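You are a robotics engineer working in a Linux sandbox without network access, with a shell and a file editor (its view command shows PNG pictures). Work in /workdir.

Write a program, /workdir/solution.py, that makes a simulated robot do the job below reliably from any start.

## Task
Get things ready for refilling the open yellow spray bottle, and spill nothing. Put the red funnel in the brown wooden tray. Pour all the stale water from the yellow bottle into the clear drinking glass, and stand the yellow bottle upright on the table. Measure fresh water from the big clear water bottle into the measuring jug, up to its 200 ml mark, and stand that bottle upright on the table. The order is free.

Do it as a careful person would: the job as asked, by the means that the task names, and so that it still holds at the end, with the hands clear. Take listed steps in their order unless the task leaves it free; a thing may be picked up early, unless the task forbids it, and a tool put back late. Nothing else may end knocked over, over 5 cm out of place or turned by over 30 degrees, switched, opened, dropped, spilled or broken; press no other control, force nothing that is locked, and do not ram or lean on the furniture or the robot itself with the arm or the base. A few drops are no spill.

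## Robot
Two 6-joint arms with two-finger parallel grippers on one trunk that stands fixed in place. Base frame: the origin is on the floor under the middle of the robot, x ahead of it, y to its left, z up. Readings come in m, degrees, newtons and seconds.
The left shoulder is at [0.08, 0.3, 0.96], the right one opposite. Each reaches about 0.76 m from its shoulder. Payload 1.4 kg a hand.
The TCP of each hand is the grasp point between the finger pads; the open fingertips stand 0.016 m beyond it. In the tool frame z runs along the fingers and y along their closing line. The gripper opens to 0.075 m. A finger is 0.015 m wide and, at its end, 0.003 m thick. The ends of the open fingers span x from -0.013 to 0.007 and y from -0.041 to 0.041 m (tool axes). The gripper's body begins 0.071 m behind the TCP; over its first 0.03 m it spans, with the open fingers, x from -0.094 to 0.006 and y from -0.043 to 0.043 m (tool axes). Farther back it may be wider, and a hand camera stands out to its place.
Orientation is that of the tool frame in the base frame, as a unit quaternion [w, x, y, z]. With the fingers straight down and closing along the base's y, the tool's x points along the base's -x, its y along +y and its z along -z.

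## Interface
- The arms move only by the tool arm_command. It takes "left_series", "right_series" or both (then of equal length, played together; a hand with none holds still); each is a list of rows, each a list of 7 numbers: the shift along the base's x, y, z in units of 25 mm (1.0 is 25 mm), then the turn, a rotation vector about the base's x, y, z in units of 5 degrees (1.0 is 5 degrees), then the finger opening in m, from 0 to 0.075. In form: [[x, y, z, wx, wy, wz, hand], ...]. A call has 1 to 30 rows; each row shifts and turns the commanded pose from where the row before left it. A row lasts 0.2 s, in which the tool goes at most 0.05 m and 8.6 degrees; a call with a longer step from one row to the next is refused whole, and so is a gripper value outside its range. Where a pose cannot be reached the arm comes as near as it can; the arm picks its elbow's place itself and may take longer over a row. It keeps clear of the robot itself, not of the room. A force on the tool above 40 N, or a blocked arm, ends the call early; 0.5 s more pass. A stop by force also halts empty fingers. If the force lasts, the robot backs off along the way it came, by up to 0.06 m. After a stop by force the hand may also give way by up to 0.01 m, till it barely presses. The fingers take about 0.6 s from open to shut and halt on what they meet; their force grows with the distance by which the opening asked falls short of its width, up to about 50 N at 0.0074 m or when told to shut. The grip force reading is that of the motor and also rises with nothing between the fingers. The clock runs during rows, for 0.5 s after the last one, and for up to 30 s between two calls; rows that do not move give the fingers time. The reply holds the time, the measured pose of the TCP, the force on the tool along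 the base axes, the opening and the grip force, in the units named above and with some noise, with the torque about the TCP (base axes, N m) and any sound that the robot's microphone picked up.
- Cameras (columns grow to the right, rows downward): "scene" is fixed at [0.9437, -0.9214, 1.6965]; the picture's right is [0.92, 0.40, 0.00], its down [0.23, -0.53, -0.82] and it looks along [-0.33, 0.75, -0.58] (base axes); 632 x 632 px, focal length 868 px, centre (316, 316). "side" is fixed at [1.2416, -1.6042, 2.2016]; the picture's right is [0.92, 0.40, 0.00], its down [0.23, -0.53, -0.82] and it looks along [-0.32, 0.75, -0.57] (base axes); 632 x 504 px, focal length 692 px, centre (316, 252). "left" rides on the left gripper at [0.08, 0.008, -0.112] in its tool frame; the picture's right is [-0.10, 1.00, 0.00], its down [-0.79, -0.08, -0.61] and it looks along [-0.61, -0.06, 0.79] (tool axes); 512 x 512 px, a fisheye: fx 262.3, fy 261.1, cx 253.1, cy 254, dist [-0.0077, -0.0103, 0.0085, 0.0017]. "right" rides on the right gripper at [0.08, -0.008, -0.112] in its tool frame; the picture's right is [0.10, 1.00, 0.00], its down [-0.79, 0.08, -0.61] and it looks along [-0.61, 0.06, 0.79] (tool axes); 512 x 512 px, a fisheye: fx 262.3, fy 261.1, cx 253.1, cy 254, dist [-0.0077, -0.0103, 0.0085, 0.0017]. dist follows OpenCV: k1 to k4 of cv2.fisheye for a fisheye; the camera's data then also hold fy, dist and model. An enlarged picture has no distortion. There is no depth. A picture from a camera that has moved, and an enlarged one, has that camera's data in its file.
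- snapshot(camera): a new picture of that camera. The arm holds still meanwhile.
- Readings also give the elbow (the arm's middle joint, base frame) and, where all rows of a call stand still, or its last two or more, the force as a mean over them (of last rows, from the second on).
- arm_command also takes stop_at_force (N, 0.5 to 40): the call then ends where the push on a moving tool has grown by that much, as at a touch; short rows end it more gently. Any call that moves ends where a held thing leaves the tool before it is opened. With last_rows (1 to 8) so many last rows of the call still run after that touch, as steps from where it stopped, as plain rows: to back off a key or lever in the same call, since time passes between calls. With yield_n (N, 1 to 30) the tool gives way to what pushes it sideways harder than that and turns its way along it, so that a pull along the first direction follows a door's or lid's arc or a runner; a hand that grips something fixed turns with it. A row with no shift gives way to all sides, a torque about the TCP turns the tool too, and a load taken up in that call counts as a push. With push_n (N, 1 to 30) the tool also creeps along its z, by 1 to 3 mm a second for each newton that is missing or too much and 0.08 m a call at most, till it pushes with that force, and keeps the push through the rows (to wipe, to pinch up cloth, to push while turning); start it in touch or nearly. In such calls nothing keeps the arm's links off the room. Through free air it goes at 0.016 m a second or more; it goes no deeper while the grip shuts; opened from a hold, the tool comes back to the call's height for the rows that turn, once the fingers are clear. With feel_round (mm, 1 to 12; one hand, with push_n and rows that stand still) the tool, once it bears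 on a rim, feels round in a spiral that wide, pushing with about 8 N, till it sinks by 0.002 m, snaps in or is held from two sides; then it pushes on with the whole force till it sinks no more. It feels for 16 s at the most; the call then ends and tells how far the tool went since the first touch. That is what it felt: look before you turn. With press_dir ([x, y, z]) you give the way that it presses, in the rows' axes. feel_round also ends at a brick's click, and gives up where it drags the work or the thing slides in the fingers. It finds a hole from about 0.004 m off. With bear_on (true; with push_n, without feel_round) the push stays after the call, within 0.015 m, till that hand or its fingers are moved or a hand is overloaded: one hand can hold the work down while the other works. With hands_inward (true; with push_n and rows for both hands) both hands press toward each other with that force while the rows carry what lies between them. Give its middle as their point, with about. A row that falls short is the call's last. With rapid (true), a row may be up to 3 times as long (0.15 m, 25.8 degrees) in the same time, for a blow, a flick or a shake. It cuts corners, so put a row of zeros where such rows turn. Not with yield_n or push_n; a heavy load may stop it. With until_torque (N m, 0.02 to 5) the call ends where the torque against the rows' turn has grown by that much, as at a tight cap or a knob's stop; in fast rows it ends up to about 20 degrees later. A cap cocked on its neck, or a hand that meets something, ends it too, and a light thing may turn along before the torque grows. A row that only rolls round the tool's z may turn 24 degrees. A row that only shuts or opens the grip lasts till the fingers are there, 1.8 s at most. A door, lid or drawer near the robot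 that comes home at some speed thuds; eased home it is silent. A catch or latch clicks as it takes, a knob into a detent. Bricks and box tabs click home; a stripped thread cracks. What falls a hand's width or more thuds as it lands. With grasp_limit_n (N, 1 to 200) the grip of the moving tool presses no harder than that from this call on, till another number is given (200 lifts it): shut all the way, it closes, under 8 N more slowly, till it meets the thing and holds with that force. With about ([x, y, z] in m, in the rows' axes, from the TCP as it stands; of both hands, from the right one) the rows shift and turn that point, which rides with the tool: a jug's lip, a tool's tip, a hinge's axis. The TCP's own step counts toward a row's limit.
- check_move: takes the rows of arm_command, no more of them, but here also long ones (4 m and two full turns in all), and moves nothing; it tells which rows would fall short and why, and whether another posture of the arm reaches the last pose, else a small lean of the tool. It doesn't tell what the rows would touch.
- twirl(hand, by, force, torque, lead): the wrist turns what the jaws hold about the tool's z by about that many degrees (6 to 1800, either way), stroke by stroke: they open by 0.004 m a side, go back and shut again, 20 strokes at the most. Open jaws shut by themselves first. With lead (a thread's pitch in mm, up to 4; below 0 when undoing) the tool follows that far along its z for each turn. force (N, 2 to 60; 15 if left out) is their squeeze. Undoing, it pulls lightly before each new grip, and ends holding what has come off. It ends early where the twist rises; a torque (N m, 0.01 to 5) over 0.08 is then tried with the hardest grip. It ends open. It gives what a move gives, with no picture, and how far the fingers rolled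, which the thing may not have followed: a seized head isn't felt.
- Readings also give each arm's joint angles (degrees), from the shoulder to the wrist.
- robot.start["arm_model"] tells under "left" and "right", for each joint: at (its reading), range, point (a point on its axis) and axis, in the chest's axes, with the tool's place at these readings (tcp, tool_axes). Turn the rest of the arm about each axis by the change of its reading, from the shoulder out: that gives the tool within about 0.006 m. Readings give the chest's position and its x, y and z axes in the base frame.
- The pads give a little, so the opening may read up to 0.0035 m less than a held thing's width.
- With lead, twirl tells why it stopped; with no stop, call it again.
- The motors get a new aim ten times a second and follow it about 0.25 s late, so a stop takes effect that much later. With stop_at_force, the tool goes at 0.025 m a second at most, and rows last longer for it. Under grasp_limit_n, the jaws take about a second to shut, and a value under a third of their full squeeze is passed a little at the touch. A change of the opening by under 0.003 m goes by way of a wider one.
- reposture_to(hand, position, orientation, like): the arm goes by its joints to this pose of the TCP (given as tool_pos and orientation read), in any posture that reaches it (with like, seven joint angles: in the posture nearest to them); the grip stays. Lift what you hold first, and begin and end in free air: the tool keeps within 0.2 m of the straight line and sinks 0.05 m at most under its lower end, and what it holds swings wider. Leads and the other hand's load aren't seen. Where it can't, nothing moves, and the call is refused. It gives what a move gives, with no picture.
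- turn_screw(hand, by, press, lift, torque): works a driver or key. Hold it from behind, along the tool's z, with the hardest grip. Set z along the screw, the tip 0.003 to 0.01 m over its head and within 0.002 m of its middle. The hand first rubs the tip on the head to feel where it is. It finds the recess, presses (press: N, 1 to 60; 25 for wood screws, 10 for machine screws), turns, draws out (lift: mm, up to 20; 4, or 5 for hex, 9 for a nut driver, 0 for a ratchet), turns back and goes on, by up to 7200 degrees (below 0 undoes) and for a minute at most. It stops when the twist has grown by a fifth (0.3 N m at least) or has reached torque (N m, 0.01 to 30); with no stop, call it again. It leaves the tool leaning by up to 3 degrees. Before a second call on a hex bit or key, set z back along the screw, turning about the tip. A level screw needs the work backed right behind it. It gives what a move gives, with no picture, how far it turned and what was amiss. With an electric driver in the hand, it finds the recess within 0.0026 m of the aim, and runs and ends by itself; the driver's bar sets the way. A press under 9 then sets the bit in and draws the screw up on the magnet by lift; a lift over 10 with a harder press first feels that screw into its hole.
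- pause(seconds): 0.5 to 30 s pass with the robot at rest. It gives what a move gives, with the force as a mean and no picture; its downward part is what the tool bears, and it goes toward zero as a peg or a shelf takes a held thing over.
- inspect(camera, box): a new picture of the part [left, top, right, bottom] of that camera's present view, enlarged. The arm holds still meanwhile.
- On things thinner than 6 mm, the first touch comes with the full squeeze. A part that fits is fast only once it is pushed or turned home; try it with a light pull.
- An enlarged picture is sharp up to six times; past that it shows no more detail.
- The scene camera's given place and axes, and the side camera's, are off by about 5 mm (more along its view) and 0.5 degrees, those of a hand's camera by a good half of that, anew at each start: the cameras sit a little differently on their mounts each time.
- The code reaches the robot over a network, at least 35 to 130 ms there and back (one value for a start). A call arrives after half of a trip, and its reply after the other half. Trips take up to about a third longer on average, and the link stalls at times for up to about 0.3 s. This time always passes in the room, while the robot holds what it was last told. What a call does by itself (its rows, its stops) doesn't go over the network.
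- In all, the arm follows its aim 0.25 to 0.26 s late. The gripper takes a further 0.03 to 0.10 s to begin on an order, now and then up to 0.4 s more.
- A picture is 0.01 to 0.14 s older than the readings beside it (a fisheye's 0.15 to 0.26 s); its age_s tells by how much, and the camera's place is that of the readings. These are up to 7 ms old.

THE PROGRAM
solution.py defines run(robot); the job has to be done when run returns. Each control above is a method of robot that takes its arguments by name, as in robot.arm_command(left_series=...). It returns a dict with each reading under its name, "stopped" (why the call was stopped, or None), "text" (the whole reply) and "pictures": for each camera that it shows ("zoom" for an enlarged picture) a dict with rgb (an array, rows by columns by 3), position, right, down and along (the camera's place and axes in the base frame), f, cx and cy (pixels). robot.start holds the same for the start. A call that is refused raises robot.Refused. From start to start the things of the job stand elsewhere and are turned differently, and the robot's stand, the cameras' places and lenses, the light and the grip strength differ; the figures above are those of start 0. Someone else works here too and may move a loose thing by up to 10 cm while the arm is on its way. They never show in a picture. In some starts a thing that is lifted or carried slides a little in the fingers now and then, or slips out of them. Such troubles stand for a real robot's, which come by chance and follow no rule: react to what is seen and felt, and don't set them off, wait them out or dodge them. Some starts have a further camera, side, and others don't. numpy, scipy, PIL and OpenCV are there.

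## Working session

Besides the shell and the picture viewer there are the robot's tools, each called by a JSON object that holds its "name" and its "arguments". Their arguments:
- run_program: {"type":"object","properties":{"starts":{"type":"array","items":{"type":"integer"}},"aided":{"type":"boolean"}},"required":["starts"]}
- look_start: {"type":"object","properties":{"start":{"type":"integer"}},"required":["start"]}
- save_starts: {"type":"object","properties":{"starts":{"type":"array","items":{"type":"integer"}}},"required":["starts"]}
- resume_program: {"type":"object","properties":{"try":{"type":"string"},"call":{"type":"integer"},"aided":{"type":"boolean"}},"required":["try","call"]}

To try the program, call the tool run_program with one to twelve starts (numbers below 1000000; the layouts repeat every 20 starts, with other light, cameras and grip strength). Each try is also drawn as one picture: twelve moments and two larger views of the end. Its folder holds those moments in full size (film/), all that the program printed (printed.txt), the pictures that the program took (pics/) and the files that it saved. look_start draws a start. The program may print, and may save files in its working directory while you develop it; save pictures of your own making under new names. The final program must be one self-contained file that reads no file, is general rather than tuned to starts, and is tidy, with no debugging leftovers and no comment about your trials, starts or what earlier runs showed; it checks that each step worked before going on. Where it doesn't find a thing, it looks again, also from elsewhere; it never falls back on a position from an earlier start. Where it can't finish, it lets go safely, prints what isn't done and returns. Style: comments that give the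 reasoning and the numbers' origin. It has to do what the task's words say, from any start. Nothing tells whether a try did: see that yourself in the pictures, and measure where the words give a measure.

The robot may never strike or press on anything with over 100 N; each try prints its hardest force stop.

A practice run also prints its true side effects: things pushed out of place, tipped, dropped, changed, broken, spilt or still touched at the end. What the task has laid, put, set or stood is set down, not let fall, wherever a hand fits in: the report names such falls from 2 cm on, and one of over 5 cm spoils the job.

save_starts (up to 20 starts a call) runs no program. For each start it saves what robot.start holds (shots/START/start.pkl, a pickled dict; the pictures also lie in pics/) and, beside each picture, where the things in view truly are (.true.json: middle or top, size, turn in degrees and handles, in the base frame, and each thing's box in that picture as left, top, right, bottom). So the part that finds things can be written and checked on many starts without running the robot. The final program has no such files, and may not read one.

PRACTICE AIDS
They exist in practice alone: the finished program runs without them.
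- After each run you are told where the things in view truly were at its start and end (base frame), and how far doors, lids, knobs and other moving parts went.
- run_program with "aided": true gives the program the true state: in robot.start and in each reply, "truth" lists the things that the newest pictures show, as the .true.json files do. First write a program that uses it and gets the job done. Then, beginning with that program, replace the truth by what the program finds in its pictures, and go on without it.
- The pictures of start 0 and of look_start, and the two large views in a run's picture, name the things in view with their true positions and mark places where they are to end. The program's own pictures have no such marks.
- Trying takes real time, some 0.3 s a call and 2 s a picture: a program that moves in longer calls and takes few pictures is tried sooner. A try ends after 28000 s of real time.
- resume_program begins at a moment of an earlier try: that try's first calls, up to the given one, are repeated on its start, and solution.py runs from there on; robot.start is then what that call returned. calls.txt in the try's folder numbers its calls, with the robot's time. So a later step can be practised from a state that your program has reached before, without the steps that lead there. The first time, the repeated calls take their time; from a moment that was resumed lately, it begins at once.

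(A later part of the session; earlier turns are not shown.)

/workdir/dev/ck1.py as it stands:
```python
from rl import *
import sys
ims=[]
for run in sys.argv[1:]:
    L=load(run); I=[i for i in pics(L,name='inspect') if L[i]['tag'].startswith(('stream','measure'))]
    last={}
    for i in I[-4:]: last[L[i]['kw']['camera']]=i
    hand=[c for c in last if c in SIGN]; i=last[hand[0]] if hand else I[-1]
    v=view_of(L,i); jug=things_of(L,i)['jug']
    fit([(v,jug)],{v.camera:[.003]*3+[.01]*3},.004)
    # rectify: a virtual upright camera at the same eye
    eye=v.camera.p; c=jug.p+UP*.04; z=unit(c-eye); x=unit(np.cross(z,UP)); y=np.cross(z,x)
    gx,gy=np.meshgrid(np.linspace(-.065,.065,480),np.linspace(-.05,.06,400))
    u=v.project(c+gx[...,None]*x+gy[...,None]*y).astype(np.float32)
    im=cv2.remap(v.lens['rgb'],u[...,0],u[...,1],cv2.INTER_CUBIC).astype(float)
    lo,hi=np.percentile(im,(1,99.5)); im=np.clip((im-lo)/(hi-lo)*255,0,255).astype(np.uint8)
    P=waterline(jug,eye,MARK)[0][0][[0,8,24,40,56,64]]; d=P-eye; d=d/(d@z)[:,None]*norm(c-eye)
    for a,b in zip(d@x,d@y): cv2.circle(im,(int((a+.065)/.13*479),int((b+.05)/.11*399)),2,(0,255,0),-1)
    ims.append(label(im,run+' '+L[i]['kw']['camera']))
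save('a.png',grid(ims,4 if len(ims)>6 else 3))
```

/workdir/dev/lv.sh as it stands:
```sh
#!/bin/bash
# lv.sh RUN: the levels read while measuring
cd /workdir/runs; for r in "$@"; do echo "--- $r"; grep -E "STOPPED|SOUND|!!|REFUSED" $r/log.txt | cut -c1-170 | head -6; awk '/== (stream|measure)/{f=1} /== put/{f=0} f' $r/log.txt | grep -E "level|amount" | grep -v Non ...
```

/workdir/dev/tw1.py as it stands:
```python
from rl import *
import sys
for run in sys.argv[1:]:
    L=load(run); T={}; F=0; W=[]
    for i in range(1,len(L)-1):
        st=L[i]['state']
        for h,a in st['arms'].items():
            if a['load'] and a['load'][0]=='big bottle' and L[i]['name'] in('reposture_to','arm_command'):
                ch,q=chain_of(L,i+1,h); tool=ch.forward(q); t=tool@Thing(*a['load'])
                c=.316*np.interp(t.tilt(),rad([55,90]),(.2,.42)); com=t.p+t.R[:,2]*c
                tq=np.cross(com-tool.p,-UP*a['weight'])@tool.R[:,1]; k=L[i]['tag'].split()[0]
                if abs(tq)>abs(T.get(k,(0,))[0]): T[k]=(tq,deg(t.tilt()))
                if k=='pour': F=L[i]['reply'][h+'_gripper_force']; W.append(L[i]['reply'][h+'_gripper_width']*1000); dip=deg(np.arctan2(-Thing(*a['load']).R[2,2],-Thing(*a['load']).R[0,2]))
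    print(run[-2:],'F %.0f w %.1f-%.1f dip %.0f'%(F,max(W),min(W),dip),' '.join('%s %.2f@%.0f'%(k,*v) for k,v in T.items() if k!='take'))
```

{"name": "run_program", "arguments": {"starts": [62,65,75,77,79,60,61,63,64,66,67,68]}}

```text
start 62: the program ran to its end; ended at 822 s after 847 calls; force stops 0; side effects: none; picture: runs/030_start62/film.png
truly, at the start (base frame, m): funnel middle [0.371, 0.071, 0.782], turned -163.0 degrees; tray top [0.73, -0.01, 0.759], turned -90.0 degrees; yellow spray bottle middle [0.551, 0.177, 0.827], turned -161.0 degrees; tumbler middle [0.379, 0.249, 0.796], turned -55.0 degrees; pine table top [0.578, 0.2, 0.75], turned -90.0 degrees; big water bottle middle [0.609, -0.268, 0.908], turned -77.0 degrees; measuring jug middle [0.534, -0.085, 0.822], turned -81.0 degrees; sponge middle [0.56, 0.4, 0.766]; paper towel middle [0.628, -0.397, 0.755], its own corners [[0.541, -0.333, 0.752], [0.541, -0.333, 0.753], [0.734, -0.376, 0.755], [0.734, -0.376, 0.755]], 54% lying open; paper towel middle [0.629, -0.399, 0.757], its own corners [[0.542, -0.334, 0.754], [0.541, -0.336, 0.755], [0.735, -0.379, 0.757], [0.735, -0.378, 0.756]], 54% lying open; paper towel middle [0.636, -0.383, 0.751], its own corners [[0.576, -0.321, 0.75], [0.576, -0.321, 0.751], [0.72, -0.361, 0.751], [0.72, -0.361, 0.75]], 54% lying open; paper towel middle [0.637, -0.385, 0.752], its own corners [[0.575, -0.323, 0.752], [0.575, -0.324, 0.752], [0.722, -0.363, 0.752], [0.722, -0.363, 0.751]], 55% lying open; paper towel middle [0.642, -0.396, 0.754], its own corners [[0.568, -0.33, 0.754], [0.568, -0.33, 0.755], [0.74, -0.377, 0.754], [0.74, -0.377, 0.753]], 54% lying open; paper towel middle [0.644, -0.394, 0.753], its own corners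 [[0.572, -0.325, 0.753], [0.572, -0.325, 0.753], [0.742, -0.38, 0.751], [0.742, -0.379, 0.75]], 54% lying open; teaspoon middle [0.555, 0.54, 0.757], turned -82.0 degrees; hand mirror middle [0.69, 0.48, 0.756], turned -86.0 degrees
truly, at the end (base frame, m): funnel middle [0.689, 0.045, 0.791], turned -133.0 degrees; tray top [0.73, -0.01, 0.759], turned -90.0 degrees; yellow spray bottle middle [0.553, 0.175, 0.827], turned -161.0 degrees; tumbler middle [0.379, 0.249, 0.796], turned -55.0 degrees; pine table top [0.578, 0.2, 0.75], turned -90.0 degrees; big water bottle middle [0.627, -0.264, 0.908], turned -75.0 degrees; measuring jug middle [0.534, -0.085, 0.822], turned -81.0 degrees
truly, parts that move: blue sprayer nozzle turns from 0 (shut) to 180 (open) degrees: 180 at the start, 180 to 180 on the way, 180 at the end; blue sprayer trigger turns from 0 (shut) to 24 (open) degrees: -0 at the start, -0 to -0 on the way, -0 at the end; yellow sprayer nozzle turns from 0 (shut) to 180 (open) degrees: 180 at the start, 180 to 180 on the way, 180 at the end
Trouble: the water in the jug stays under the mark.
Done: putting the funnel in the tray.
Done: emptying the yellow bottle into the glass and standing it up.
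Done: measuring 200 ml into the jug and standing the big bottle up.
The jug holds about 199 ml.

start 65: the program ran to its end; ended at 487 s after 584 calls; force stops 0; side effects: none; picture: runs/030_start65/film.png
truly, at the start (base frame, m): funnel middle [0.354, -0.039, 0.782], turned 8.0 degrees; tray top [0.73, -0.01, 0.759], turned -90.0 degrees; yellow spray bottle middle [0.548, 0.186, 0.827], turned 25.0 degrees; tumbler middle [0.394, 0.167, 0.796], turned -79.0 degrees; pine table top [0.578, 0.2, 0.75], turned -90.0 degrees; big water bottle middle [0.609, -0.257, 0.908], turned -155.0 degrees; measuring jug middle [0.53, -0.035, 0.822], turned -90.0 degrees; sponge middle [0.56, 0.4, 0.766]; paper towel middle [0.628, -0.397, 0.755], its own corners [[0.541, -0.333, 0.752], [0.541, -0.333, 0.753], [0.734, -0.376, 0.755], [0.734, -0.376, 0.755]], 54% lying open; paper towel middle [0.629, -0.399, 0.757], its own corners [[0.542, -0.334, 0.754], [0.541, -0.336, 0.755], [0.735, -0.379, 0.757], [0.735, -0.378, 0.756]], 54% lying open; paper towel middle [0.636, -0.383, 0.751], its own corners [[0.576, -0.321, 0.75], [0.576, -0.321, 0.751], [0.72, -0.361, 0.751], [0.72, -0.361, 0.75]], 54% lying open; paper towel middle [0.637, -0.385, 0.752], its own corners [[0.575, -0.323, 0.752], [0.575, -0.324, 0.752], [0.722, -0.363, 0.752], [0.722, -0.363, 0.751]], 55% lying open; paper towel middle [0.642, -0.396, 0.754], its own corners [[0.568, -0.33, 0.754], [0.568, -0.33, 0.755], [0.74, -0.377, 0.754], [0.74, -0.377, 0.753]], 54% lying open; paper towel middle [0.644, -0.394, 0.753], its own corners [[0.572, -0.325, 0.753], [0.572, -0.325, 0.753], [0.742, -0.38, 0.751], [0.742, -0.379, 0.75]], 54% lying open; teaspoon middle [0.555, 0.54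, 0.757], turned -82.0 degrees; hand mirror middle [0.69, 0.48, 0.756], turned -86.0 degrees
truly, at the end (base frame, m): funnel middle [0.692, -0.07, 0.791], turned -68.0 degrees; tray top [0.73, -0.01, 0.759], turned -90.0 degrees; yellow spray bottle middle [0.553, 0.183, 0.827], turned 25.0 degrees; tumbler middle [0.394, 0.167, 0.796], turned -79.0 degrees; pine table top [0.578, 0.2, 0.75], turned -90.0 degrees; big water bottle middle [0.611, -0.255, 0.908], turned -172.0 degrees; measuring jug middle [0.53, -0.035, 0.822], turned -90.0 degrees
truly, parts that move: blue sprayer nozzle turns from 0 (shut) to 180 (open) degrees: 180 at the start, 180 to 180 on the way, 180 at the end; blue sprayer trigger turns from 0 (shut) to 24 (open) degrees: -0 at the start, -0 to -0 on the way, -0 at the end; yellow sprayer trigger turns from 0 (shut) to 24 (open) degrees: -0 at the start, -0 to -0 on the way, -0 at the end; yellow sprayer nozzle turns from 0 (shut) to 180 (open) degrees: 180 at the start, 180 to 180 on the way, 180 at the end
Planning anew: the funnel did not stay in place.
Done: putting the funnel in the tray.
Done: emptying the yellow bottle into the glass and standing it up.
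Done: measuring 200 ml into the jug and standing the big bottle up.
The jug holds about 197 ml.

start 75: the program ran to its end; ended at 455 s after 449 calls; force stops 0; side effects: none; picture: runs/030_start75/film.png
truly, at the start (base frame, m): funnel middle [0.328, -0.085, 0.782], turned 168.0 degrees; tray top [0.68, 0.04, 0.759], turned -90.0 degrees; yellow spray bottle middle [0.601, 0.296, 0.827], turned -116.0 degrees; tumbler middle [0.297, 0.147, 0.796], turned 92.0 degrees; pine table top [0.528, 0.25, 0.75], turned -90.0 degrees; big water bottle middle [0.389, -0.231, 0.908], turned 35.0 degrees; measuring jug middle [0.458, 0.073, 0.822], turned 179.0 degrees; paper towel middle [0.579, -0.349, 0.757], its own corners [[0.492, -0.284, 0.754], [0.491, -0.286, 0.755], [0.685, -0.329, 0.757], [0.685, -0.328, 0.756]], 54% lying open; paper towel middle [0.578, -0.347, 0.755], its own corners [[0.491, -0.283, 0.752], [0.491, -0.283, 0.753], [0.684, -0.326, 0.755], [0.684, -0.326, 0.755]], 54% lying open; paper towel middle [0.587, -0.335, 0.752], its own corners [[0.525, -0.273, 0.752], [0.525, -0.274, 0.752], [0.672, -0.313, 0.752], [0.672, -0.313, 0.751]], 55% lying open; paper towel middle [0.586, -0.333, 0.751], its own corners [[0.526, -0.271, 0.75], [0.526, -0.271, 0.751], [0.67, -0.311, 0.751], [0.67, -0.311, 0.75]], 54% lying open; paper towel middle [0.592, -0.346, 0.754], its own corners [[0.518, -0.28, 0.754], [0.518, -0.28, 0.755], [0.69, -0.327, 0.754], [0.69, -0.327, 0.753]], 54% lying open; paper towel middle [0.594, -0.344, 0.753], its own corners [[0.522, -0.275, 0.753], [0.522, -0.275, 0.753], [0.692, -0.33, 0.751], [0.692, -0.329, 0.75]], 54% lying open; sponge middle [0.51, 0.45, 0.766]; bottle cap middle [0.75, -0.2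, 0.759], turned -90.0 degrees; teaspoon middle [0.505, 0.59, 0.757], turned -82.0 degrees
truly, at the end (base frame, m): funnel middle [0.664, 0.098, 0.791], turned -168.0 degrees; tray top [0.68, 0.04, 0.759], turned -90.0 degrees; yellow spray bottle middle [0.606, 0.296, 0.827], turned -116.0 degrees; tumbler middle [0.297, 0.147, 0.796], turned 92.0 degrees; pine table top [0.528, 0.25, 0.75], turned -90.0 degrees; big water bottle middle [0.388, -0.234, 0.908], turned 36.0 degrees; measuring jug middle [0.458, 0.073, 0.822], turned 179.0 degrees
truly, parts that move: blue sprayer nozzle turns from 0 (shut) to 180 (open) degrees: 180 at the start, 180 to 180 on the way, 180 at the end; blue sprayer trigger turns from 0 (shut) to 24 (open) degrees: -0 at the start, -0 to -0 on the way, -0 at the end; yellow sprayer nozzle turns from 0 (shut) to 180 (open) degrees: 180 at the start, 180 to 180 on the way, 180 at the end; yellow sprayer trigger turns from 0 (shut) to 24 (open) degrees: -0 at the start, -0 to -0 on the way, -0 at the end
Done: putting the funnel in the tray.
Done: emptying the yellow bottle into the glass and standing it up.
Done: measuring 200 ml into the jug and standing the big bottle up.
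The jug holds about 201 ml.

start 77: the program ran to its end; ended at 437 s after 505 calls; force stops 0; side effects: none; picture: runs/030_start77/film.png
truly, at the start (base frame, m): funnel middle [0.432, 0.031, 0.782], turned -46.0 degrees; tray top [0.735, 0.368, 0.759], turned -45.0 degrees; yellow spray bottle middle [0.395, 0.442, 0.827], turned -151.0 degrees; tumbler middle [0.341, 0.163, 0.796], turned -161.0 degrees; pine table top [0.479, 0.409, 0.75], turned -45.0 degrees; big water bottle middle [0.742, 0.018, 0.908], turned -161.0 degrees; measuring jug middle [0.576, 0.213, 0.822], turned -148.0 degrees; sponge middle [0.325, 0.537, 0.766]; wooden tray middle [0.735, 0.368, 0.781], turned -45.0 degrees; teaspoon middle [0.223, 0.633, 0.757], turned -37.0 degrees; hand mirror middle [0.361, 0.686, 0.756], turned -41.0 degrees
truly, at the end (base frame, m): funnel middle [0.69, 0.397, 0.791], turned -53.0 degrees; tray top [0.735, 0.368, 0.759], turned -45.0 degrees; yellow spray bottle middle [0.402, 0.442, 0.827], turned -149.0 degrees; tumbler middle [0.341, 0.163, 0.796], turned -161.0 degrees; pine table top [0.479, 0.409, 0.75], turned -45.0 degrees; big water bottle middle [0.746, 0.017, 0.908], turned -170.0 degrees; measuring jug middle [0.576, 0.213, 0.822], turned -147.0 degrees; sponge middle [0.325, 0.537, 0.766]
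truly, parts that move: blue sprayer trigger turns from 0 (shut) to 24 (open) degrees: -0 at the start, -0 to -0 on the way, -0 at the end; yellow sprayer nozzle turns from 0 (shut) to 180 (open) degrees: 180 at the start, 180 to 180 on the way, 180 at the end; blue sprayer nozzle turns from 0 (shut) to 180 (open) degrees: 180 at the start, 180 to 180 on the way, 180 at the end; yellow sprayer trigger turns from 0 (shut) to 24 (open) degrees: -0 at the start, -0 to -0 on the way, -0 at the end
Done: putting the funnel in the tray.
Done: emptying the yellow bottle into the glass and standing it up.
Done: measuring 200 ml into the jug and standing the big bottle up.
The jug holds about 198 ml.

start 79: the program ran to its end; ended at 467 s after 484 calls; force stops 0; side effects: none; picture: runs/030_start79/film.png
truly, at the start (base frame, m): funnel middle [0.38, -0.05, 0.782], turned -76.0 degrees; tray top [0.73, 0.09, 0.759], turned -90.0 degrees; yellow spray bottle middle [0.656, 0.332, 0.827], turned 11.0 degrees; tumbler middle [0.31, 0.2, 0.796], turned 175.0 degrees; pine table top [0.578, 0.3, 0.75], turned -90.0 degrees; big water bottle middle [0.472, -0.161, 0.908], turned -98.0 degrees; measuring jug middle [0.474, 0.146, 0.822], turned 9.0 degrees; paper towel middle [0.629, -0.299, 0.757], its own corners [[0.542, -0.234, 0.754], [0.541, -0.236, 0.755], [0.735, -0.279, 0.757], [0.735, -0.278, 0.756]], 54% lying open; paper towel middle [0.628, -0.297, 0.755], its own corners [[0.541, -0.233, 0.752], [0.541, -0.233, 0.753], [0.734, -0.276, 0.755], [0.734, -0.276, 0.755]], 54% lying open; paper towel middle [0.636, -0.283, 0.751], its own corners [[0.576, -0.221, 0.75], [0.576, -0.221, 0.751], [0.72, -0.261, 0.751], [0.72, -0.261, 0.75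]], 54% lying open; paper towel middle [0.637, -0.285, 0.752], its own corners [[0.575, -0.223, 0.752], [0.575, -0.224, 0.752], [0.722, -0.263, 0.752], [0.722, -0.263, 0.751]], 55% lying open; paper towel middle [0.642, -0.296, 0.754], its own corners [[0.568, -0.23, 0.754], [0.568, -0.23, 0.755], [0.74, -0.277, 0.754], [0.74, -0.277, 0.753]], 54% lying open; paper towel middle [0.644, -0.294, 0.753], its own corners [[0.572, -0.225, 0.753], [0.572, -0.225, 0.753], [0.742, -0.28, 0.751], [0.742, -0.279, 0.75]], 54% lying open; sponge middle [0.56, 0.5, 0.766]; teaspoon middle [0.555, 0.64, 0.757], turned -82.0 degrees; hand mirror middle [0.69, 0.58, 0.756], turned -86.0 degrees
truly, at the end (base frame, m): funnel middle [0.72, 0.144, 0.791], turned -54.0 degrees; tray top [0.73, 0.09, 0.759], turned -90.0 degrees; yellow spray bottle middle [0.667, 0.334, 0.827], turned 10.0 degrees; tumbler middle [0.31, 0.2, 0.796], turned 175.0 degrees; pine table top [0.578, 0.3, 0.75], turned -90.0 degrees; big water bottle middle [0.474, -0.163, 0.908], turned -94.0 degrees; measuring jug middle [0.474, 0.146, 0.822], turned 9.0 degrees
truly, parts that move: blue sprayer nozzle turns from 0 (shut) to 180 (open) degrees: 180 at the start, 180 to 180 on the way, 180 at the end; blue sprayer trigger turns from 0 (shut) to 24 (open) degrees: -0 at the start, -0 to -0 on the way, -0 at the end; yellow sprayer trigger turns from 0 (shut) to 24 (open) degrees: -0 at the start, -0 to -0 on the way, -0 at the end; yellow sprayer nozzle turns from 0 (shut) to 180 (open) degrees: 180 at the start, 180 to 180 on the way, 180 at the end; kitchen scale tare button slides from 0 (shut) to 2 (open) mm: -0 at the start, -0 to -0 on the way, -0 at the end
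Done: putting the funnel in the tray.
Done: emptying the yellow bottle into the glass and standing it up.
Done: measuring 200 ml into the jug and standing the big bottle up.
The jug holds about 198 ml.

start 60: the program ran to its end; ended at 423 s after 489 calls; force stops 0; side effects: none; picture: runs/030_start60/film.png
truly, at the start (base frame, m): funnel middle [0.504, -0.174, 0.782], turned -6.0 degrees; tray top [0.735, 0.156, 0.759], turned -45.0 degrees; yellow spray bottle middle [0.42, 0.148, 0.827], turned -4.0 degrees; tumbler middle [0.445, -0.064, 0.796], turned -44.0 degrees; pine table top [0.479, 0.197, 0.75], turned -45.0 degrees; big water bottle middle [0.643, -0.218, 0.908], turned 45.0 degrees; measuring jug middle [0.611, -0.003, 0.822], turned -45.0 degrees; sponge middle [0.325, 0.325, 0.766]; hand mirror middle [0.361, 0.474, 0.756], turned -41.0 degrees; teaspoon middle [0.223, 0.421, 0.757], turned -37.0 degrees; yellow sprayer nozzle middle [0.42, 0.527, 0.764], turned to 180.0 degrees (shut 0.0, open 180.0); yellow sprayer trigger middle [0.404, 0.543, 0.787], turned to -0.0 degrees (shut 0.0, open 24.0); spray head middle [0.358, 0.59, 0.823], turned 135.0 degrees; blue sprayer trigger middle [0.772, 0.377, 0.903], turned to -0.0 degrees (shut 0.0, open 24.0); blue sprayer nozzle middle [0.769, 0.381, 0.935], turned to 180.0 degrees (shut 0.0, open 180.0); wooden tray middle [0.735, 0.156, 0.781], turned -45.0 degrees
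truly, at the end (base frame, m): funnel middle [0.691, 0.187, 0.791], turned 13.0 degrees; tray top [0.735, 0.156, 0.759], turned -45.0 degrees; yellow spray bottle middle [0.424, 0.151, 0.827], turned -1.0 degrees; tumbler middle [0.445, -0.064, 0.796], turned -44.0 degrees; pine table top [0.479, 0.197, 0.75], turned -45.0 degrees; big water bottle middle [0.649, -0.217, 0.908], turned 46.0 degrees; measuring jug middle [0.611, -0.003, 0.822], turned -45.0 degrees; sponge middle [0.325, 0.325, 0.766]; teaspoon middle [0.223, 0.421, 0.757], turned -37.0 degrees
truly, parts that move: yellow sprayer nozzle turns from 0 (shut) to 180 (open) degrees: 180 at the start, 180 to 180 on the way, 180 at the end; yellow sprayer trigger turns from 0 (shut) to 24 (open) degrees: -0 at the start, -0 to -0 on the way, -0 at the end; blue sprayer trigger turns from 0 (shut) to 24 (open) degrees: -0 at the start, -0 to -0 on the way, -0 at the end; blue sprayer nozzle turns from 0 (shut) to 180 (open) degrees: 180 at the start, 180 to 180 on the way, 180 at the end
Done: putting the funnel in the tray.
Done: emptying the yellow bottle into the glass and standing it up.
Done: measuring 200 ml into the jug and standing the big bottle up.
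The jug holds about 199 ml.

start 61: the program ran to its end; ended at 586 s after 615 calls; force stops 0; side effects: none; picture: runs/030_start61/film.png
truly, at the start (base frame, m): funnel middle [0.324, 0.103, 0.782], turned 10.0 degrees; tray top [0.78, 0.14, 0.759], turned -90.0 degrees; yellow spray bottle middle [0.564, 0.36, 0.827], turned 10.0 degrees; tumbler middle [0.333, 0.213, 0.796], turned -99.0 degrees; pine table top [0.628, 0.35, 0.75], turned -90.0 degrees; big water bottle middle [0.465, -0.09, 0.908], turned -143.0 degrees; measuring jug middle [0.58, 0.115, 0.822], turned -90.0 degrees; paper towel middle [0.679, -0.249, 0.757], its own corners [[0.592, -0.184, 0.754], [0.591, -0.186, 0.755], [0.785, -0.229, 0.757], [0.785, -0.228, 0.756]], 54% lying open; paper towel middle [0.678, -0.247, 0.755], its own corners [[0.591, -0.183, 0.752], [0.591, -0.183, 0.753], [0.784, -0.226, 0.755], [0.784, -0.226, 0.755]], 54% lying open; paper towel middle [0.686, -0.233, 0.751], its own corners [[0.626, -0.171, 0.75], [0.626, -0.171, 0.751], [0.77, -0.211, 0.751], [0.77, -0.211, 0.75]], 54% lying open; paper towel middle [0.687, -0.235, 0.752], its own corners [[0.625, -0.173, 0.752], [0.625, -0.174, 0.752], [0.772, -0.213, 0.752], [0.772, -0.213, 0.751]], 55% lying open; paper towel middle [0.692, -0.246, 0.754], its own corners [[0.618, -0.18, 0.754], [0.618, -0.18, 0.755], [0.79, -0.227, 0.754], [0.79, -0.227, 0.753]], 54% lying open; paper towel middle [0.694, -0.244, 0.753], its own corners [[0.622, -0.175, 0.753], [0.622, -0.175, 0.753], [0.792, -0.23, 0.751], [0.792, -0.229, 0.75]], 54% lying open; sponge middle [0.61, 0.55, 0.766]; wooden tray middle [0.78, 0.14, 0.781], turned -90.0 degrees; teaspoon middle [0.605, 0.69, 0.757],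 turned -82.0 degrees
truly, at the end (base frame, m): funnel middle [0.741, 0.225, 0.791], turned -49.0 degrees; tray top [0.78, 0.14, 0.759], turned -90.0 degrees; yellow spray bottle middle [0.529, 0.271, 0.827], turned 8.0 degrees; tumbler middle [0.333, 0.213, 0.796], turned -99.0 degrees; pine table top [0.628, 0.35, 0.75], turned -90.0 degrees; big water bottle middle [0.464, -0.092, 0.908], turned -144.0 degrees; measuring jug middle [0.58, 0.115, 0.822], turned -90.0 degrees
truly, parts that move: yellow sprayer nozzle turns from 0 (shut) to 180 (open) degrees: 180 at the start, 180 to 180 on the way, 180 at the end; blue sprayer trigger turns from 0 (shut) to 24 (open) degrees: -0 at the start, -0 to -0 on the way, -0 at the end; blue sprayer nozzle turns from 0 (shut) to 180 (open) degrees: 180 at the start, 180 to 180 on the way, 180 at the end; yellow sprayer trigger turns from 0 (shut) to 24 (open) degrees: -0 at the start, -0 to -0 on the way, -0 at the end
Planning anew: the yellow bottle did not stay in place.
Done: putting the funnel in the tray.
Done: emptying the yellow bottle into the glass and standing it up.
Done: measuring 200 ml into the jug and standing the big bottle up.
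The jug holds about 203 ml.

start 63: the program ran to its end; ended at 421 s after 456 calls; force stops 0; side effects: none; picture: runs/030_start63/film.png
truly, at the start (base frame, m): funnel middle [0.312, 0.04, 0.782], turned -68.0 degrees; tray top [0.68, -0.01, 0.759], turned -90.0 degrees; yellow spray bottle middle [0.592, 0.25, 0.827], turned -8.0 degrees; tumbler middle [0.374, 0.209, 0.796], turned -92.0 degrees; pine table top [0.528, 0.2, 0.75], turned -90.0 degrees; big water bottle middle [0.37, -0.185, 0.908], turned 9.0 degrees; measuring jug middle [0.463, -0.01, 0.822], turned -82.0 degrees; sponge middle [0.51, 0.4, 0.766]; paper towel middle [0.578, -0.397, 0.755], its own corners [[0.491, -0.333, 0.752], [0.491, -0.333, 0.753], [0.684, -0.376, 0.755], [0.684, -0.376, 0.755]], 54% lying open; paper towel middle [0.579, -0.399, 0.757], its own corners [[0.492, -0.334, 0.754], [0.491, -0.336, 0.755], [0.685, -0.379, 0.757], [0.685, -0.378, 0.756]], 54% lying open; paper towel middle [0.586, -0.383, 0.751], its own corners [[0.526, -0.321, 0.75], [0.526, -0.321, 0.751], [0.67, -0.361, 0.751], [0.67, -0.361, 0.75]], 54% lying open; paper towel middle [0.587, -0.385, 0.752], its own corners [[0.525, -0.323, 0.752], [0.525, -0.324, 0.752], [0.672, -0.363, 0.752], [0.672, -0.363, 0.751]], 55% lying open; paper towel middle [0.592, -0.396, 0.754], its own corners [[0.518, -0.33, 0.754], [0.518, -0.33, 0.755], [0.69, -0.377, 0.754], [0.69, -0.377, 0.753]], 54% lying open; paper towel middle [0.594, -0.394, 0.753], its own corners [[0.522, -0.325, 0.753], [0.522, -0.325, 0.753], [0.692, -0.38, 0.751], [0.692, -0.379, 0.75]], 54% lying open; teaspoon middle [0.505, 0.54, 0.757], turned -82.0 degrees; hand mirror middle [0.64, 0.48, 0.756], turned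 -86.0 degrees
truly, at the end (base frame, m): funnel middle [0.676, 0.043, 0.791], turned -22.0 degrees; tray top [0.68, -0.01, 0.759], turned -90.0 degrees; yellow spray bottle middle [0.594, 0.248, 0.827], turned -8.0 degrees; tumbler middle [0.374, 0.209, 0.796], turned -92.0 degrees; pine table top [0.528, 0.2, 0.75], turned -90.0 degrees; big water bottle middle [0.375, -0.189, 0.908], turned 10.0 degrees; measuring jug middle [0.463, -0.01, 0.822], turned -82.0 degrees
truly, parts that move: blue sprayer nozzle turns from 0 (shut) to 180 (open) degrees: 180 at the start, 180 to 180 on the way, 180 at the end; blue sprayer trigger turns from 0 (shut) to 24 (open) degrees: -0 at the start, -0 to -0 on the way, -0 at the end; yellow sprayer trigger turns from 0 (shut) to 24 (open) degrees: -0 at the start, -0 to -0 on the way, -0 at the end; yellow sprayer nozzle turns from 0 (shut) to 180 (open) degrees: 180 at the start, 180 to 180 on the way, 180 at the end
Done: putting the funnel in the tray.
Done: emptying the yellow bottle into the glass and standing it up.
Done: measuring 200 ml into the jug and standing the big bottle up.
The jug holds about 196 ml.

start 64: the program ran to its end; ended at 470 s after 487 calls; force stops 0; side effects: none; picture: runs/030_start64/film.png
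truly, at the start (base frame, m): funnel middle [0.276, 0.087, 0.782], turned -116.0 degrees; tray top [0.73, 0.04, 0.759], turned -90.0 degrees; yellow spray bottle middle [0.626, 0.316, 0.827], turned -107.0 degrees; tumbler middle [0.393, 0.239, 0.796], turned -68.0 degrees; pine table top [0.578, 0.25, 0.75], turned -90.0 degrees; big water bottle middle [0.473, -0.169, 0.908], turned -2.0 degrees; measuring jug middle [0.519, 0.026, 0.822], turned -101.0 degrees; sponge middle [0.56, 0.45, 0.766]; paper towel middle [0.629, -0.349, 0.757], its own corners [[0.542, -0.284, 0.754], [0.541, -0.286, 0.755], [0.735, -0.329, 0.757], [0.735, -0.328, 0.756]], 54% lying open; paper towel middle [0.628, -0.347, 0.755], its own corners [[0.541, -0.283, 0.752], [0.541, -0.283, 0.753], [0.734, -0.326, 0.755], [0.734, -0.326, 0.755]], 54% lying open; paper towel middle [0.636, -0.333, 0.751], its own corners [[0.576, -0.271, 0.75], [0.576, -0.271, 0.751], [0.72, -0.311, 0.751], [0.72, -0.311, 0.75]], 54% lying open; paper towel middle [0.637, -0.335, 0.752], its own corners [[0.575, -0.273, 0.752], [0.575, -0.274, 0.752], [0.722, -0.313, 0.752], [0.722, -0.313, 0.751]], 55% lying open; paper towel middle [0.642, -0.346, 0.754], its own corners [[0.568, -0.28, 0.754], [0.568, -0.28, 0.755], [0.74, -0.327, 0.754], [0.74, -0.327, 0.753]], 54% lying open; paper towel middle [0.644, -0.344, 0.753], its own corners [[0.572, -0.275, 0.753], [0.572, -0.275, 0.753], [0.742, -0.33, 0.751], [0.742, -0.329, 0.75]], 54% lying open; teaspoon middle [0.555, 0.59, 0.757], turned -82.0 degrees; hand mirror middle [0.69, 0.53, 0.756], turned -86.0 degrees
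truly, at the end (base frame, m): funnel middle [0.723, 0.095, 0.791], turned -40.0 degrees; tray top [0.73, 0.04, 0.759], turned -90.0 degrees; yellow spray bottle middle [0.63, 0.318, 0.827], turned -106.0 degrees; tumbler middle [0.393, 0.239, 0.796], turned -68.0 degrees; pine table top [0.578, 0.25, 0.75], turned -90.0 degrees; big water bottle middle [0.475, -0.174, 0.908], turned -2.0 degrees; measuring jug middle [0.519, 0.026, 0.822], turned -101.0 degrees
truly, parts that move: blue sprayer nozzle turns from 0 (shut) to 180 (open) degrees: 180 at the start, 180 to 180 on the way, 180 at the end; blue sprayer trigger turns from 0 (shut) to 24 (open) degrees: -0 at the start, -0 to -0 on the way, -0 at the end; yellow sprayer nozzle turns from 0 (shut) to 180 (open) degrees: 180 at the start, 180 to 180 on the way, 180 at the end; yellow sprayer trigger turns from 0 (shut) to 24 (open) degrees: -0 at the start, -0 to -0 on the way, -0 at the end
Done: putting the funnel in the tray.
Done: emptying the yellow bottle into the glass and standing it up.
Done: measuring 200 ml into the jug and standing the big bottle up.
The jug holds about 199 ml.

start 66: the program ran to its end; ended at 445 s after 485 calls; force stops 0; side effects: none; picture: runs/030_start66/film.png
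truly, at the start (base frame, m): funnel middle [0.366, 0.018, 0.782], turned 172.0 degrees; tray top [0.73, 0.09, 0.759], turned -90.0 degrees; yellow spray bottle middle [0.538, 0.369, 0.827], turned 59.0 degrees; tumbler middle [0.327, 0.202, 0.796], turned -129.0 degrees; pine table top [0.578, 0.3, 0.75], turned -90.0 degrees; big water bottle middle [0.37, -0.142, 0.908], turned -161.0 degrees; measuring jug middle [0.523, 0.069, 0.822], turned -78.0 degrees; paper towel middle [0.629, -0.299, 0.757], its own corners [[0.542, -0.234, 0.754], [0.541, -0.236, 0.755], [0.735, -0.279, 0.757], [0.735, -0.278, 0.756]], 54% lying open; paper towel middle [0.628, -0.297, 0.755], its own corners [[0.541, -0.233, 0.752], [0.541, -0.233, 0.753], [0.734, -0.276, 0.755], [0.734, -0.276, 0.755]], 54% lying open; paper towel middle [0.636, -0.283, 0.751], its own corners [[0.576, -0.221, 0.75], [0.576, -0.221, 0.751], [0.72, -0.261, 0.751], [0.72, -0.261, 0.75]], 54% lying open; paper towel middle [0.637, -0.285, 0.752], its own corners [[0.575, -0.223, 0.752], [0.575, -0.224, 0.752], [0.722, -0.263, 0.752], [0.722, -0.263, 0.751]], 55% lying open; paper towel middle [0.642, -0.296, 0.754], its own corners [[0.568, -0.23, 0.754], [0.568, -0.23, 0.755], [0.74, -0.277, 0.754], [0.74, -0.277, 0.753]], 54% lying open; paper towel middle [0.644, -0.294, 0.753], its own corners [[0.572, -0.225, 0.753], [0.572, -0.225, 0.753], [0.742, -0.28, 0.751], [0.742, -0.279, 0.75]], 54% lying open; sponge middle [0.56, 0.5, 0.766]; teaspoon middle [0.555, 0.64, 0.757], turned -82.0 degrees; hand mirror middle [0.69, 0.58, 0.756], turned -86.0 degrees
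truly, at the end (base frame, m): funnel middle [0.716, 0.148, 0.791], turned -165.0 degrees; tray top [0.73, 0.09, 0.759], turned -90.0 degrees; yellow spray bottle middle [0.541, 0.37, 0.827], turned 57.0 degrees; tumbler middle [0.327, 0.202, 0.796], turned -129.0 degrees; pine table top [0.578, 0.3, 0.75], turned -90.0 degrees; big water bottle middle [0.372, -0.147, 0.908], turned -160.0 degrees; measuring jug middle [0.523, 0.069, 0.822], turned -78.0 degrees
truly, parts that move: blue sprayer nozzle turns from 0 (shut) to 180 (open) degrees: 180 at the start, 180 to 180 on the way, 180 at the end; blue sprayer trigger turns from 0 (shut) to 24 (open) degrees: -0 at the start, -0 to -0 on the way, -0 at the end; yellow sprayer trigger turns from 0 (shut) to 24 (open) degrees: -0 at the start, -0 to -0 on the way, -0 at the end; yellow sprayer nozzle turns from 0 (shut) to 180 (open) degrees: 180 at the start, 180 to 180 on the way, 180 at the end
Trouble: the yellow bottle slides in the fingers.
Done: putting the funnel in the tray.
Done: emptying the yellow bottle into the glass and standing it up.
Done: measuring 200 ml into the jug and standing the big bottle up.
The jug holds about 196 ml.

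start 67: the program ran to its end; ended at 469 s after 527 calls; force stops 0; side effects: none; picture: runs/030_start67/film.png
truly, at the start (base frame, m): funnel middle [0.281, 0.034, 0.782], turned 80.0 degrees; tray top [0.73, 0.04, 0.759], turned -90.0 degrees; yellow spray bottle middle [0.494, 0.303, 0.827], turned 17.0 degrees; tumbler middle [0.307, 0.217, 0.796], turned -13.0 degrees; pine table top [0.578, 0.25, 0.75], turned -90.0 degrees; big water bottle middle [0.451, -0.2, 0.908], turned -60.0 degrees; measuring jug middle [0.527, 0.033, 0.822], turned -93.0 degrees; sponge middle [0.56, 0.45, 0.766]; paper towel middle [0.629, -0.349, 0.757], its own corners [[0.542, -0.284, 0.754], [0.541, -0.286, 0.755], [0.735, -0.329, 0.757], [0.735, -0.328, 0.756]], 54% lying open; paper towel middle [0.628, -0.347, 0.755], its own corners [[0.541, -0.283, 0.752], [0.541, -0.283, 0.753], [0.734, -0.326, 0.755], [0.734, -0.326, 0.755]], 54% lying open; paper towel middle [0.636, -0.333, 0.751], its own corners [[0.576, -0.271, 0.75], [0.576, -0.271, 0.751], [0.72, -0.311, 0.751], [0.72, -0.311, 0.75]], 54% lying open; paper towel middle [0.637, -0.335, 0.752], its own corners [[0.575, -0.273, 0.752], [0.575, -0.274, 0.752], [0.722, -0.313, 0.752], [0.722, -0.313, 0.751]], 55% lying open; paper towel middle [0.642, -0.346, 0.754], its own corners [[0.568, -0.28, 0.754], [0.568, -0.28, 0.755], [0.74, -0.327, 0.754], [0.74, -0.327, 0.753]], 54% lying open; paper towel middle [0.644, -0.344, 0.753], its own corners [[0.572, -0.275, 0.753], [0.572, -0.275, 0.753], [0.742, -0.33, 0.751], [0.742, -0.329, 0.75]], 54% lying open; teaspoon middle [0.555, 0.59, 0.757], turned -82.0 degrees; hand mirror middle [0.69, 0.53, 0.756], turned -86.0 degrees
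truly, at the end (base frame, m): funnel middle [0.711, 0.098, 0.791], turned -176.0 degrees; tray top [0.73, 0.04, 0.759], turned -90.0 degrees; yellow spray bottle middle [0.5, 0.303, 0.827], turned 17.0 degrees; tumbler middle [0.307, 0.217, 0.796], turned -13.0 degrees; pine table top [0.578, 0.25, 0.75], turned -90.0 degrees; big water bottle middle [0.454, -0.202, 0.908], turned -60.0 degrees; measuring jug middle [0.527, 0.033, 0.822], turned -93.0 degrees
truly, parts that move: blue sprayer nozzle turns from 0 (shut) to 180 (open) degrees: 180 at the start, 180 to 180 on the way, 180 at the end; blue sprayer trigger turns from 0 (shut) to 24 (open) degrees: -0 at the start, -0 to -0 on the way, -0 at the end; yellow sprayer nozzle turns from 0 (shut) to 180 (open) degrees: 180 at the start, 180 to 180 on the way, 180 at the end; yellow sprayer trigger turns from 0 (shut) to 24 (open) degrees: -0 at the start, -0 to -0 on the way, -0 at the end; kitchen scale tare button slides from 0 (shut) to 2 (open) mm: -0 at the start, -0 to -0 on the way, -0 at the end
Done: putting the funnel in the tray.
Done: emptying the yellow bottle into the glass and standing it up.
Done: measuring 200 ml into the jug and standing the big bottle up.
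The jug holds about 199 ml.

start 68: the program ran to its end; ended at 417 s after 469 calls; force stops 0; side effects: none; picture: runs/030_start68/film.png
truly, at the start (base frame, m): funnel middle [0.383, -0.017, 0.782], turned 125.0 degrees; tray top [0.721, -0.019, 0.759], turned -88.0 degrees; yellow spray bottle middle [0.526, 0.211, 0.827], turned 86.0 degrees; tumbler middle [0.397, 0.153, 0.796], turned -111.0 degrees; pine table top [0.578, 0.2, 0.75], turned -90.0 degrees; big water bottle middle [0.494, -0.22, 0.908], turned 5.0 degrees; measuring jug middle [0.524, 0.016, 0.822], turned 89.0 degrees; sponge middle [0.56, 0.4, 0.766]; teaspoon middle [0.555, 0.54, 0.757], turned -82.0 degrees; hand mirror middle [0.69, 0.48, 0.756], turned -86.0 degrees; paper towel middle [0.628, -0.397, 0.755], its own corners [[0.541, -0.333, 0.752], [0.541, -0.333, 0.753], [0.734, -0.376, 0.755], [0.734, -0.376, 0.755]], 54% lying open; paper towel middle [0.629, -0.399, 0.757], its own corners [[0.542, -0.334, 0.754], [0.541, -0.336, 0.755], [0.735, -0.379, 0.757], [0.735, -0.378, 0.756]], 54% lying open; paper towel middle [0.636, -0.383, 0.751], its own corners [[0.576, -0.321, 0.75], [0.576, -0.321, 0.751], [0.72, -0.361, 0.751], [0.72, -0.361, 0.75]], 54% lying open; paper towel middle [0.637, -0.385, 0.752], its own corners [[0.575, -0.323, 0.752], [0.575, -0.324, 0.752], [0.722, -0.363, 0.752], [0.722, -0.363, 0.751]], 55% lying open; paper towel middle [0.642, -0.396, 0.754], its own corners [[0.568, -0.33, 0.754], [0.568, -0.33, 0.755], [0.74, -0.377, 0.754], [0.74, -0.377, 0.753]], 54% lying open; paper towel middle [0.644, -0.394, 0.753], its own corners [[0.572, -0.325, 0.753], [0.572, -0.325, 0.753], [0.742, -0.38, 0.751], [0.742, -0.379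, 0.75]], 54% lying open
truly, at the end (base frame, m): funnel middle [0.701, 0.041, 0.791], turned 139.0 degrees; tray top [0.721, -0.019, 0.759], turned -88.0 degrees; yellow spray bottle middle [0.531, 0.211, 0.827], turned 86.0 degrees; tumbler middle [0.397, 0.153, 0.796], turned -111.0 degrees; pine table top [0.578, 0.2, 0.75], turned -90.0 degrees; big water bottle middle [0.493, -0.218, 0.908], turned -3.0 degrees; measuring jug middle [0.524, 0.016, 0.822], turned 89.0 degrees
truly, parts that move: blue sprayer nozzle turns from 0 (shut) to 180 (open) degrees: 180 at the start, 180 to 180 on the way, 180 at the end; blue sprayer trigger turns from 0 (shut) to 24 (open) degrees: -0 at the start, -0 to -0 on the way, -0 at the end; yellow sprayer nozzle turns from 0 (shut) to 180 (open) degrees: 180 at the start, 180 to 180 on the way, 180 at the end; yellow sprayer trigger turns from 0 (shut) to 24 (open) degrees: -0 at the start, -0 to -0 on the way, -0 at the end; kitchen scale tare button slides from 0 (shut) to 2 (open) mm: -0 at the start, -0 to -0 on the way, -0 at the end
Done: putting the funnel in the tray.
Done: emptying the yellow bottle into the glass and standing it up.
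Done: measuring 200 ml into the jug and standing the big bottle up.
The jug holds about 199 ml.
```

```bash
cd /workdir/runs; export OMP_NUM_THREADS=1; ../dev/lv.sh $(ls -d 030_*); python ../dev/ck1.py $(ls -d 030_*); python ../dev/tw1.py $(ls -d 030_*)
```

```text
--- 030_start60
309s 87@91.4;313s 99@85.4;319s 99@83.6;324s 101@84.3;330s 103@84.9;335s 113@85.5;340s 124@86.1;346s 137@86.3;351s 155@86.6;356s 172@87.3;362s 186@87.1;367s 193@86.7;373s 199@86.4;373s    amount 199;

--- 030_start61
212 220s !! review the yellow bottle did not stay in place 
322s 79@92.1;327s 96@86.2;332s 96@84.6;338s 128@85.1;343s 97@84.2;348s 98@84.6;354s 100@85.3;359s 104@85.8;365s 171@86.6;370s 117@84.1;376s 162@85.0;381s 117@82.9;387s 117@83.4;392s 164@84.0;398s 117@82.3;403s 148@82.8;409s 117@81.8;414s 117@82.4;420s 117@82.9;425s 131@83.3;430s 148@83.8;436s 169@83.9;441s 147@83.9;447s 168@84.6;452s 183@84.1;458s 155@83.6;463s 174@84.6;468s 157@83.9;474s 176@84.8;479s 178@84.4;485s 171@84.9;490s 170@85.8;496s 152@86.0;501s 179@86.7;506s 189@85.7;512s 175@85.3;517s 170@86.1;523s 186@86.4;528s 183@86.3;534s 203@86.8;534s    amount 203;

--- 030_start62
548 542s !! measure the water in the jug stays under the mark 
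319s 91@91.2;324s 95@85.5;329s 95@83.0;335s 96@83.6;340s 98@84.1;346s 102@84.8;351s 141@85.0;357s 151@84.0;362s 119@84.6;368s 159@85.2;374s 121@83.6;379s 155@84.0;385s 173@83.0;390s 154@83.0;396s 147@83.7;402s 122@84.0;407s 159@84.4;413s 180@83.2;418s 180@82.7;424s 155@83.2;430s 145@83.6;435s 151@84.4;441s 129@84.9;446s 179@85.5;452s 165@83.0;457s 167@83.8;463s 132@84.2;469s 150@85.0;474s 166@84.5;480s 136@84.7;485s 183@85.7;491s 144@83.6;496s 178@83.9;502s 167@82.5;508s 170@83.0;513s 141@83.8;519s 150@84.2;524s 142@84.8;530s 186@85.2;535s 190@83.3;541s 178@83.7;671s 147@86.1;675s 147@80.0;681s 147@78.5;686s 147@78.6;692s 147@79.1;697s 147@79.7;702s 147@80.3;708s 147@80.6;713s 147@81.1;719s 147@81.9;724s 147@82.5;730s 147@82.9;735s 147@83.5;740s 150@84.1;746s 153@84.6;751s 165@85.0;757s 176@85.6;762s 192@86.1;768s 195@85.2;773s 199@85.0;773s    amount 199;

--- 030_start63
309s 86@91.2;314s 89@86.3;319s 90@84.1;324s 93@84.9;330s 103@85.5;335s 116@86.5;341s 128@86.7;346s 149@87.8;352s 164@87.9;357s 185@88.5;363s 196@88.2;363s    amount 196;

--- 030_start64
338s 86@92.0;343s 98@86.1;349s 100@84.1;355s 101@84.5;361s 106@85.2;367s 114@85.7;373s 128@86.6;379s 145@86.8;385s 164@87.4;391s 175@87.2;397s 192@87.9;403s 199@87.0;403s    amount 199;

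--- 030_start65
37 36s !! review the funnel did not stay in place 
331s 76@90.7;336s 88@84.4;341s 88@81.9;347s 91@82.4;352s 92@83.3;358s 94@83.8;363s 99@84.1;369s 104@84.8;374s 122@85.6;380s 137@85.9;385s 152@86.2;391s 168@86.5;396s 182@86.6;402s 191@86.0;407s 192@85.6;413s 193@86.2;418s 194@86.4;424s 197@86.1;424s    amount 197;

--- 030_start66
171 174s !! arrive the yellow bottle slides in the fingers 
328s 80@91.8;332s 91@86.1;338s 91@84.0;343s 93@84.4;348s 95@85.0;354s 102@85.5;360s 118@86.5;365s 136@86.9;370s 150@87.3;376s 163@87.5;381s 182@88.0;387s 191@87.6;392s 196@87.3;392s    amount 196;

--- 030_start67
346s 95@91.8;351s 104@86.7;356s 104@84.8;362s 106@85.5;367s 109@85.7;373s 123@86.4;378s 133@86.8;384s 149@87.7;390s 167@87.7;395s 181@88.4;401s 195@88.3;406s 199@87.4;406s    amount 199;

--- 030_start68
301s 71@92.0;306s 73@86.2;311s 74@84.3;316s 76@85.0;322s 80@85.4;327s 91@86.5;332s 106@87.5;338s 125@87.5;343s 140@87.7;349s 158@88.2;354s 174@88.6;359s 188@88.9;365s 199@88.8;365s    amount 199;

--- 030_start75
329s 87@91.5;333s 102@85.8;339s 102@83.8;345s 103@84.4;350s 107@84.8;356s 121@85.5;361s 134@86.1;367s 152@86.7;372s 171@87.0;378s 185@87.5;383s 193@86.9;389s 201@86.7;389s    amount 201;

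--- 030_start77
317s 80@91.6;322s 84@85.8;327s 85@83.7;333s 87@84.4;338s 88@85.0;344s 97@85.2;349s 112@86.3;355s 130@86.4;360s 148@86.7;366s 165@87.3;372s 187@87.0;377s 191@86.4;383s 198@86.7;383s    amount 198;

--- 030_start79
310s 72@90.0;315s 92@83.7;320s 92@81.5;326s 92@82.5;331s 94@83.0;337s 97@83.3;342s 109@83.8;348s 109@84.3;353s 109@84.7;358s 110@85.1;364s 113@85.8;369s 116@86.5;374s 133@87.3;380s 147@87.2;385s 161@87.7;391s 177@87.5;396s 187@88.1;402s 193@87.9;407s 198@87.6;407s    amount 198;

60 F 39 w 64.9-64.7 dip 4 pour -0.08@61 measure -0.05@56 put -0.05@51
61 F 33 w 65.2-65.2 dip 2 pour -0.08@55 measure -0.06@56 put -0.06@46
62 F 34 w 64.4-64.2 dip 9 pour -0.08@55 measure -0.07@57 put -0.06@56
63 F 34 w 65.1-65.1 dip -0 pour -0.09@55 measure -0.05@55 put -0.05@55
64 F 34 w 63.8-63.8 dip -1 pour -0.08@55 measure -0.05@56 put -0.05@56
65 F 31 w 65.2-63.6 dip -3 pour -0.09@55 measure -0.05@56 put -0.04@53
66 F 38 w 63.6-63.6 dip 2 pour -0.08@55 measure -0.05@56 put -0.05@51
67 F 35 w 65.2-65.2 dip 1 pour -0.08@55 measure -0.06@56 put -0.06@56
68 F 33 w 65.1-65.1 dip 1 pour -0.09@47 measure -0.05@55 put -0.05@51
75 F 33 w 66.0-66.0 dip 2 pour -0.09@55 measure -0.05@55 put -0.05@55
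77 F 34 w 66.0-65.9 dip 1 pour -0.08@55 measure -0.05@56 put -0.05@52
79 F 37 w 67.5-67.3 dip 1 pour -0.11@17 measure -0.05@82 put -0.04@53
```

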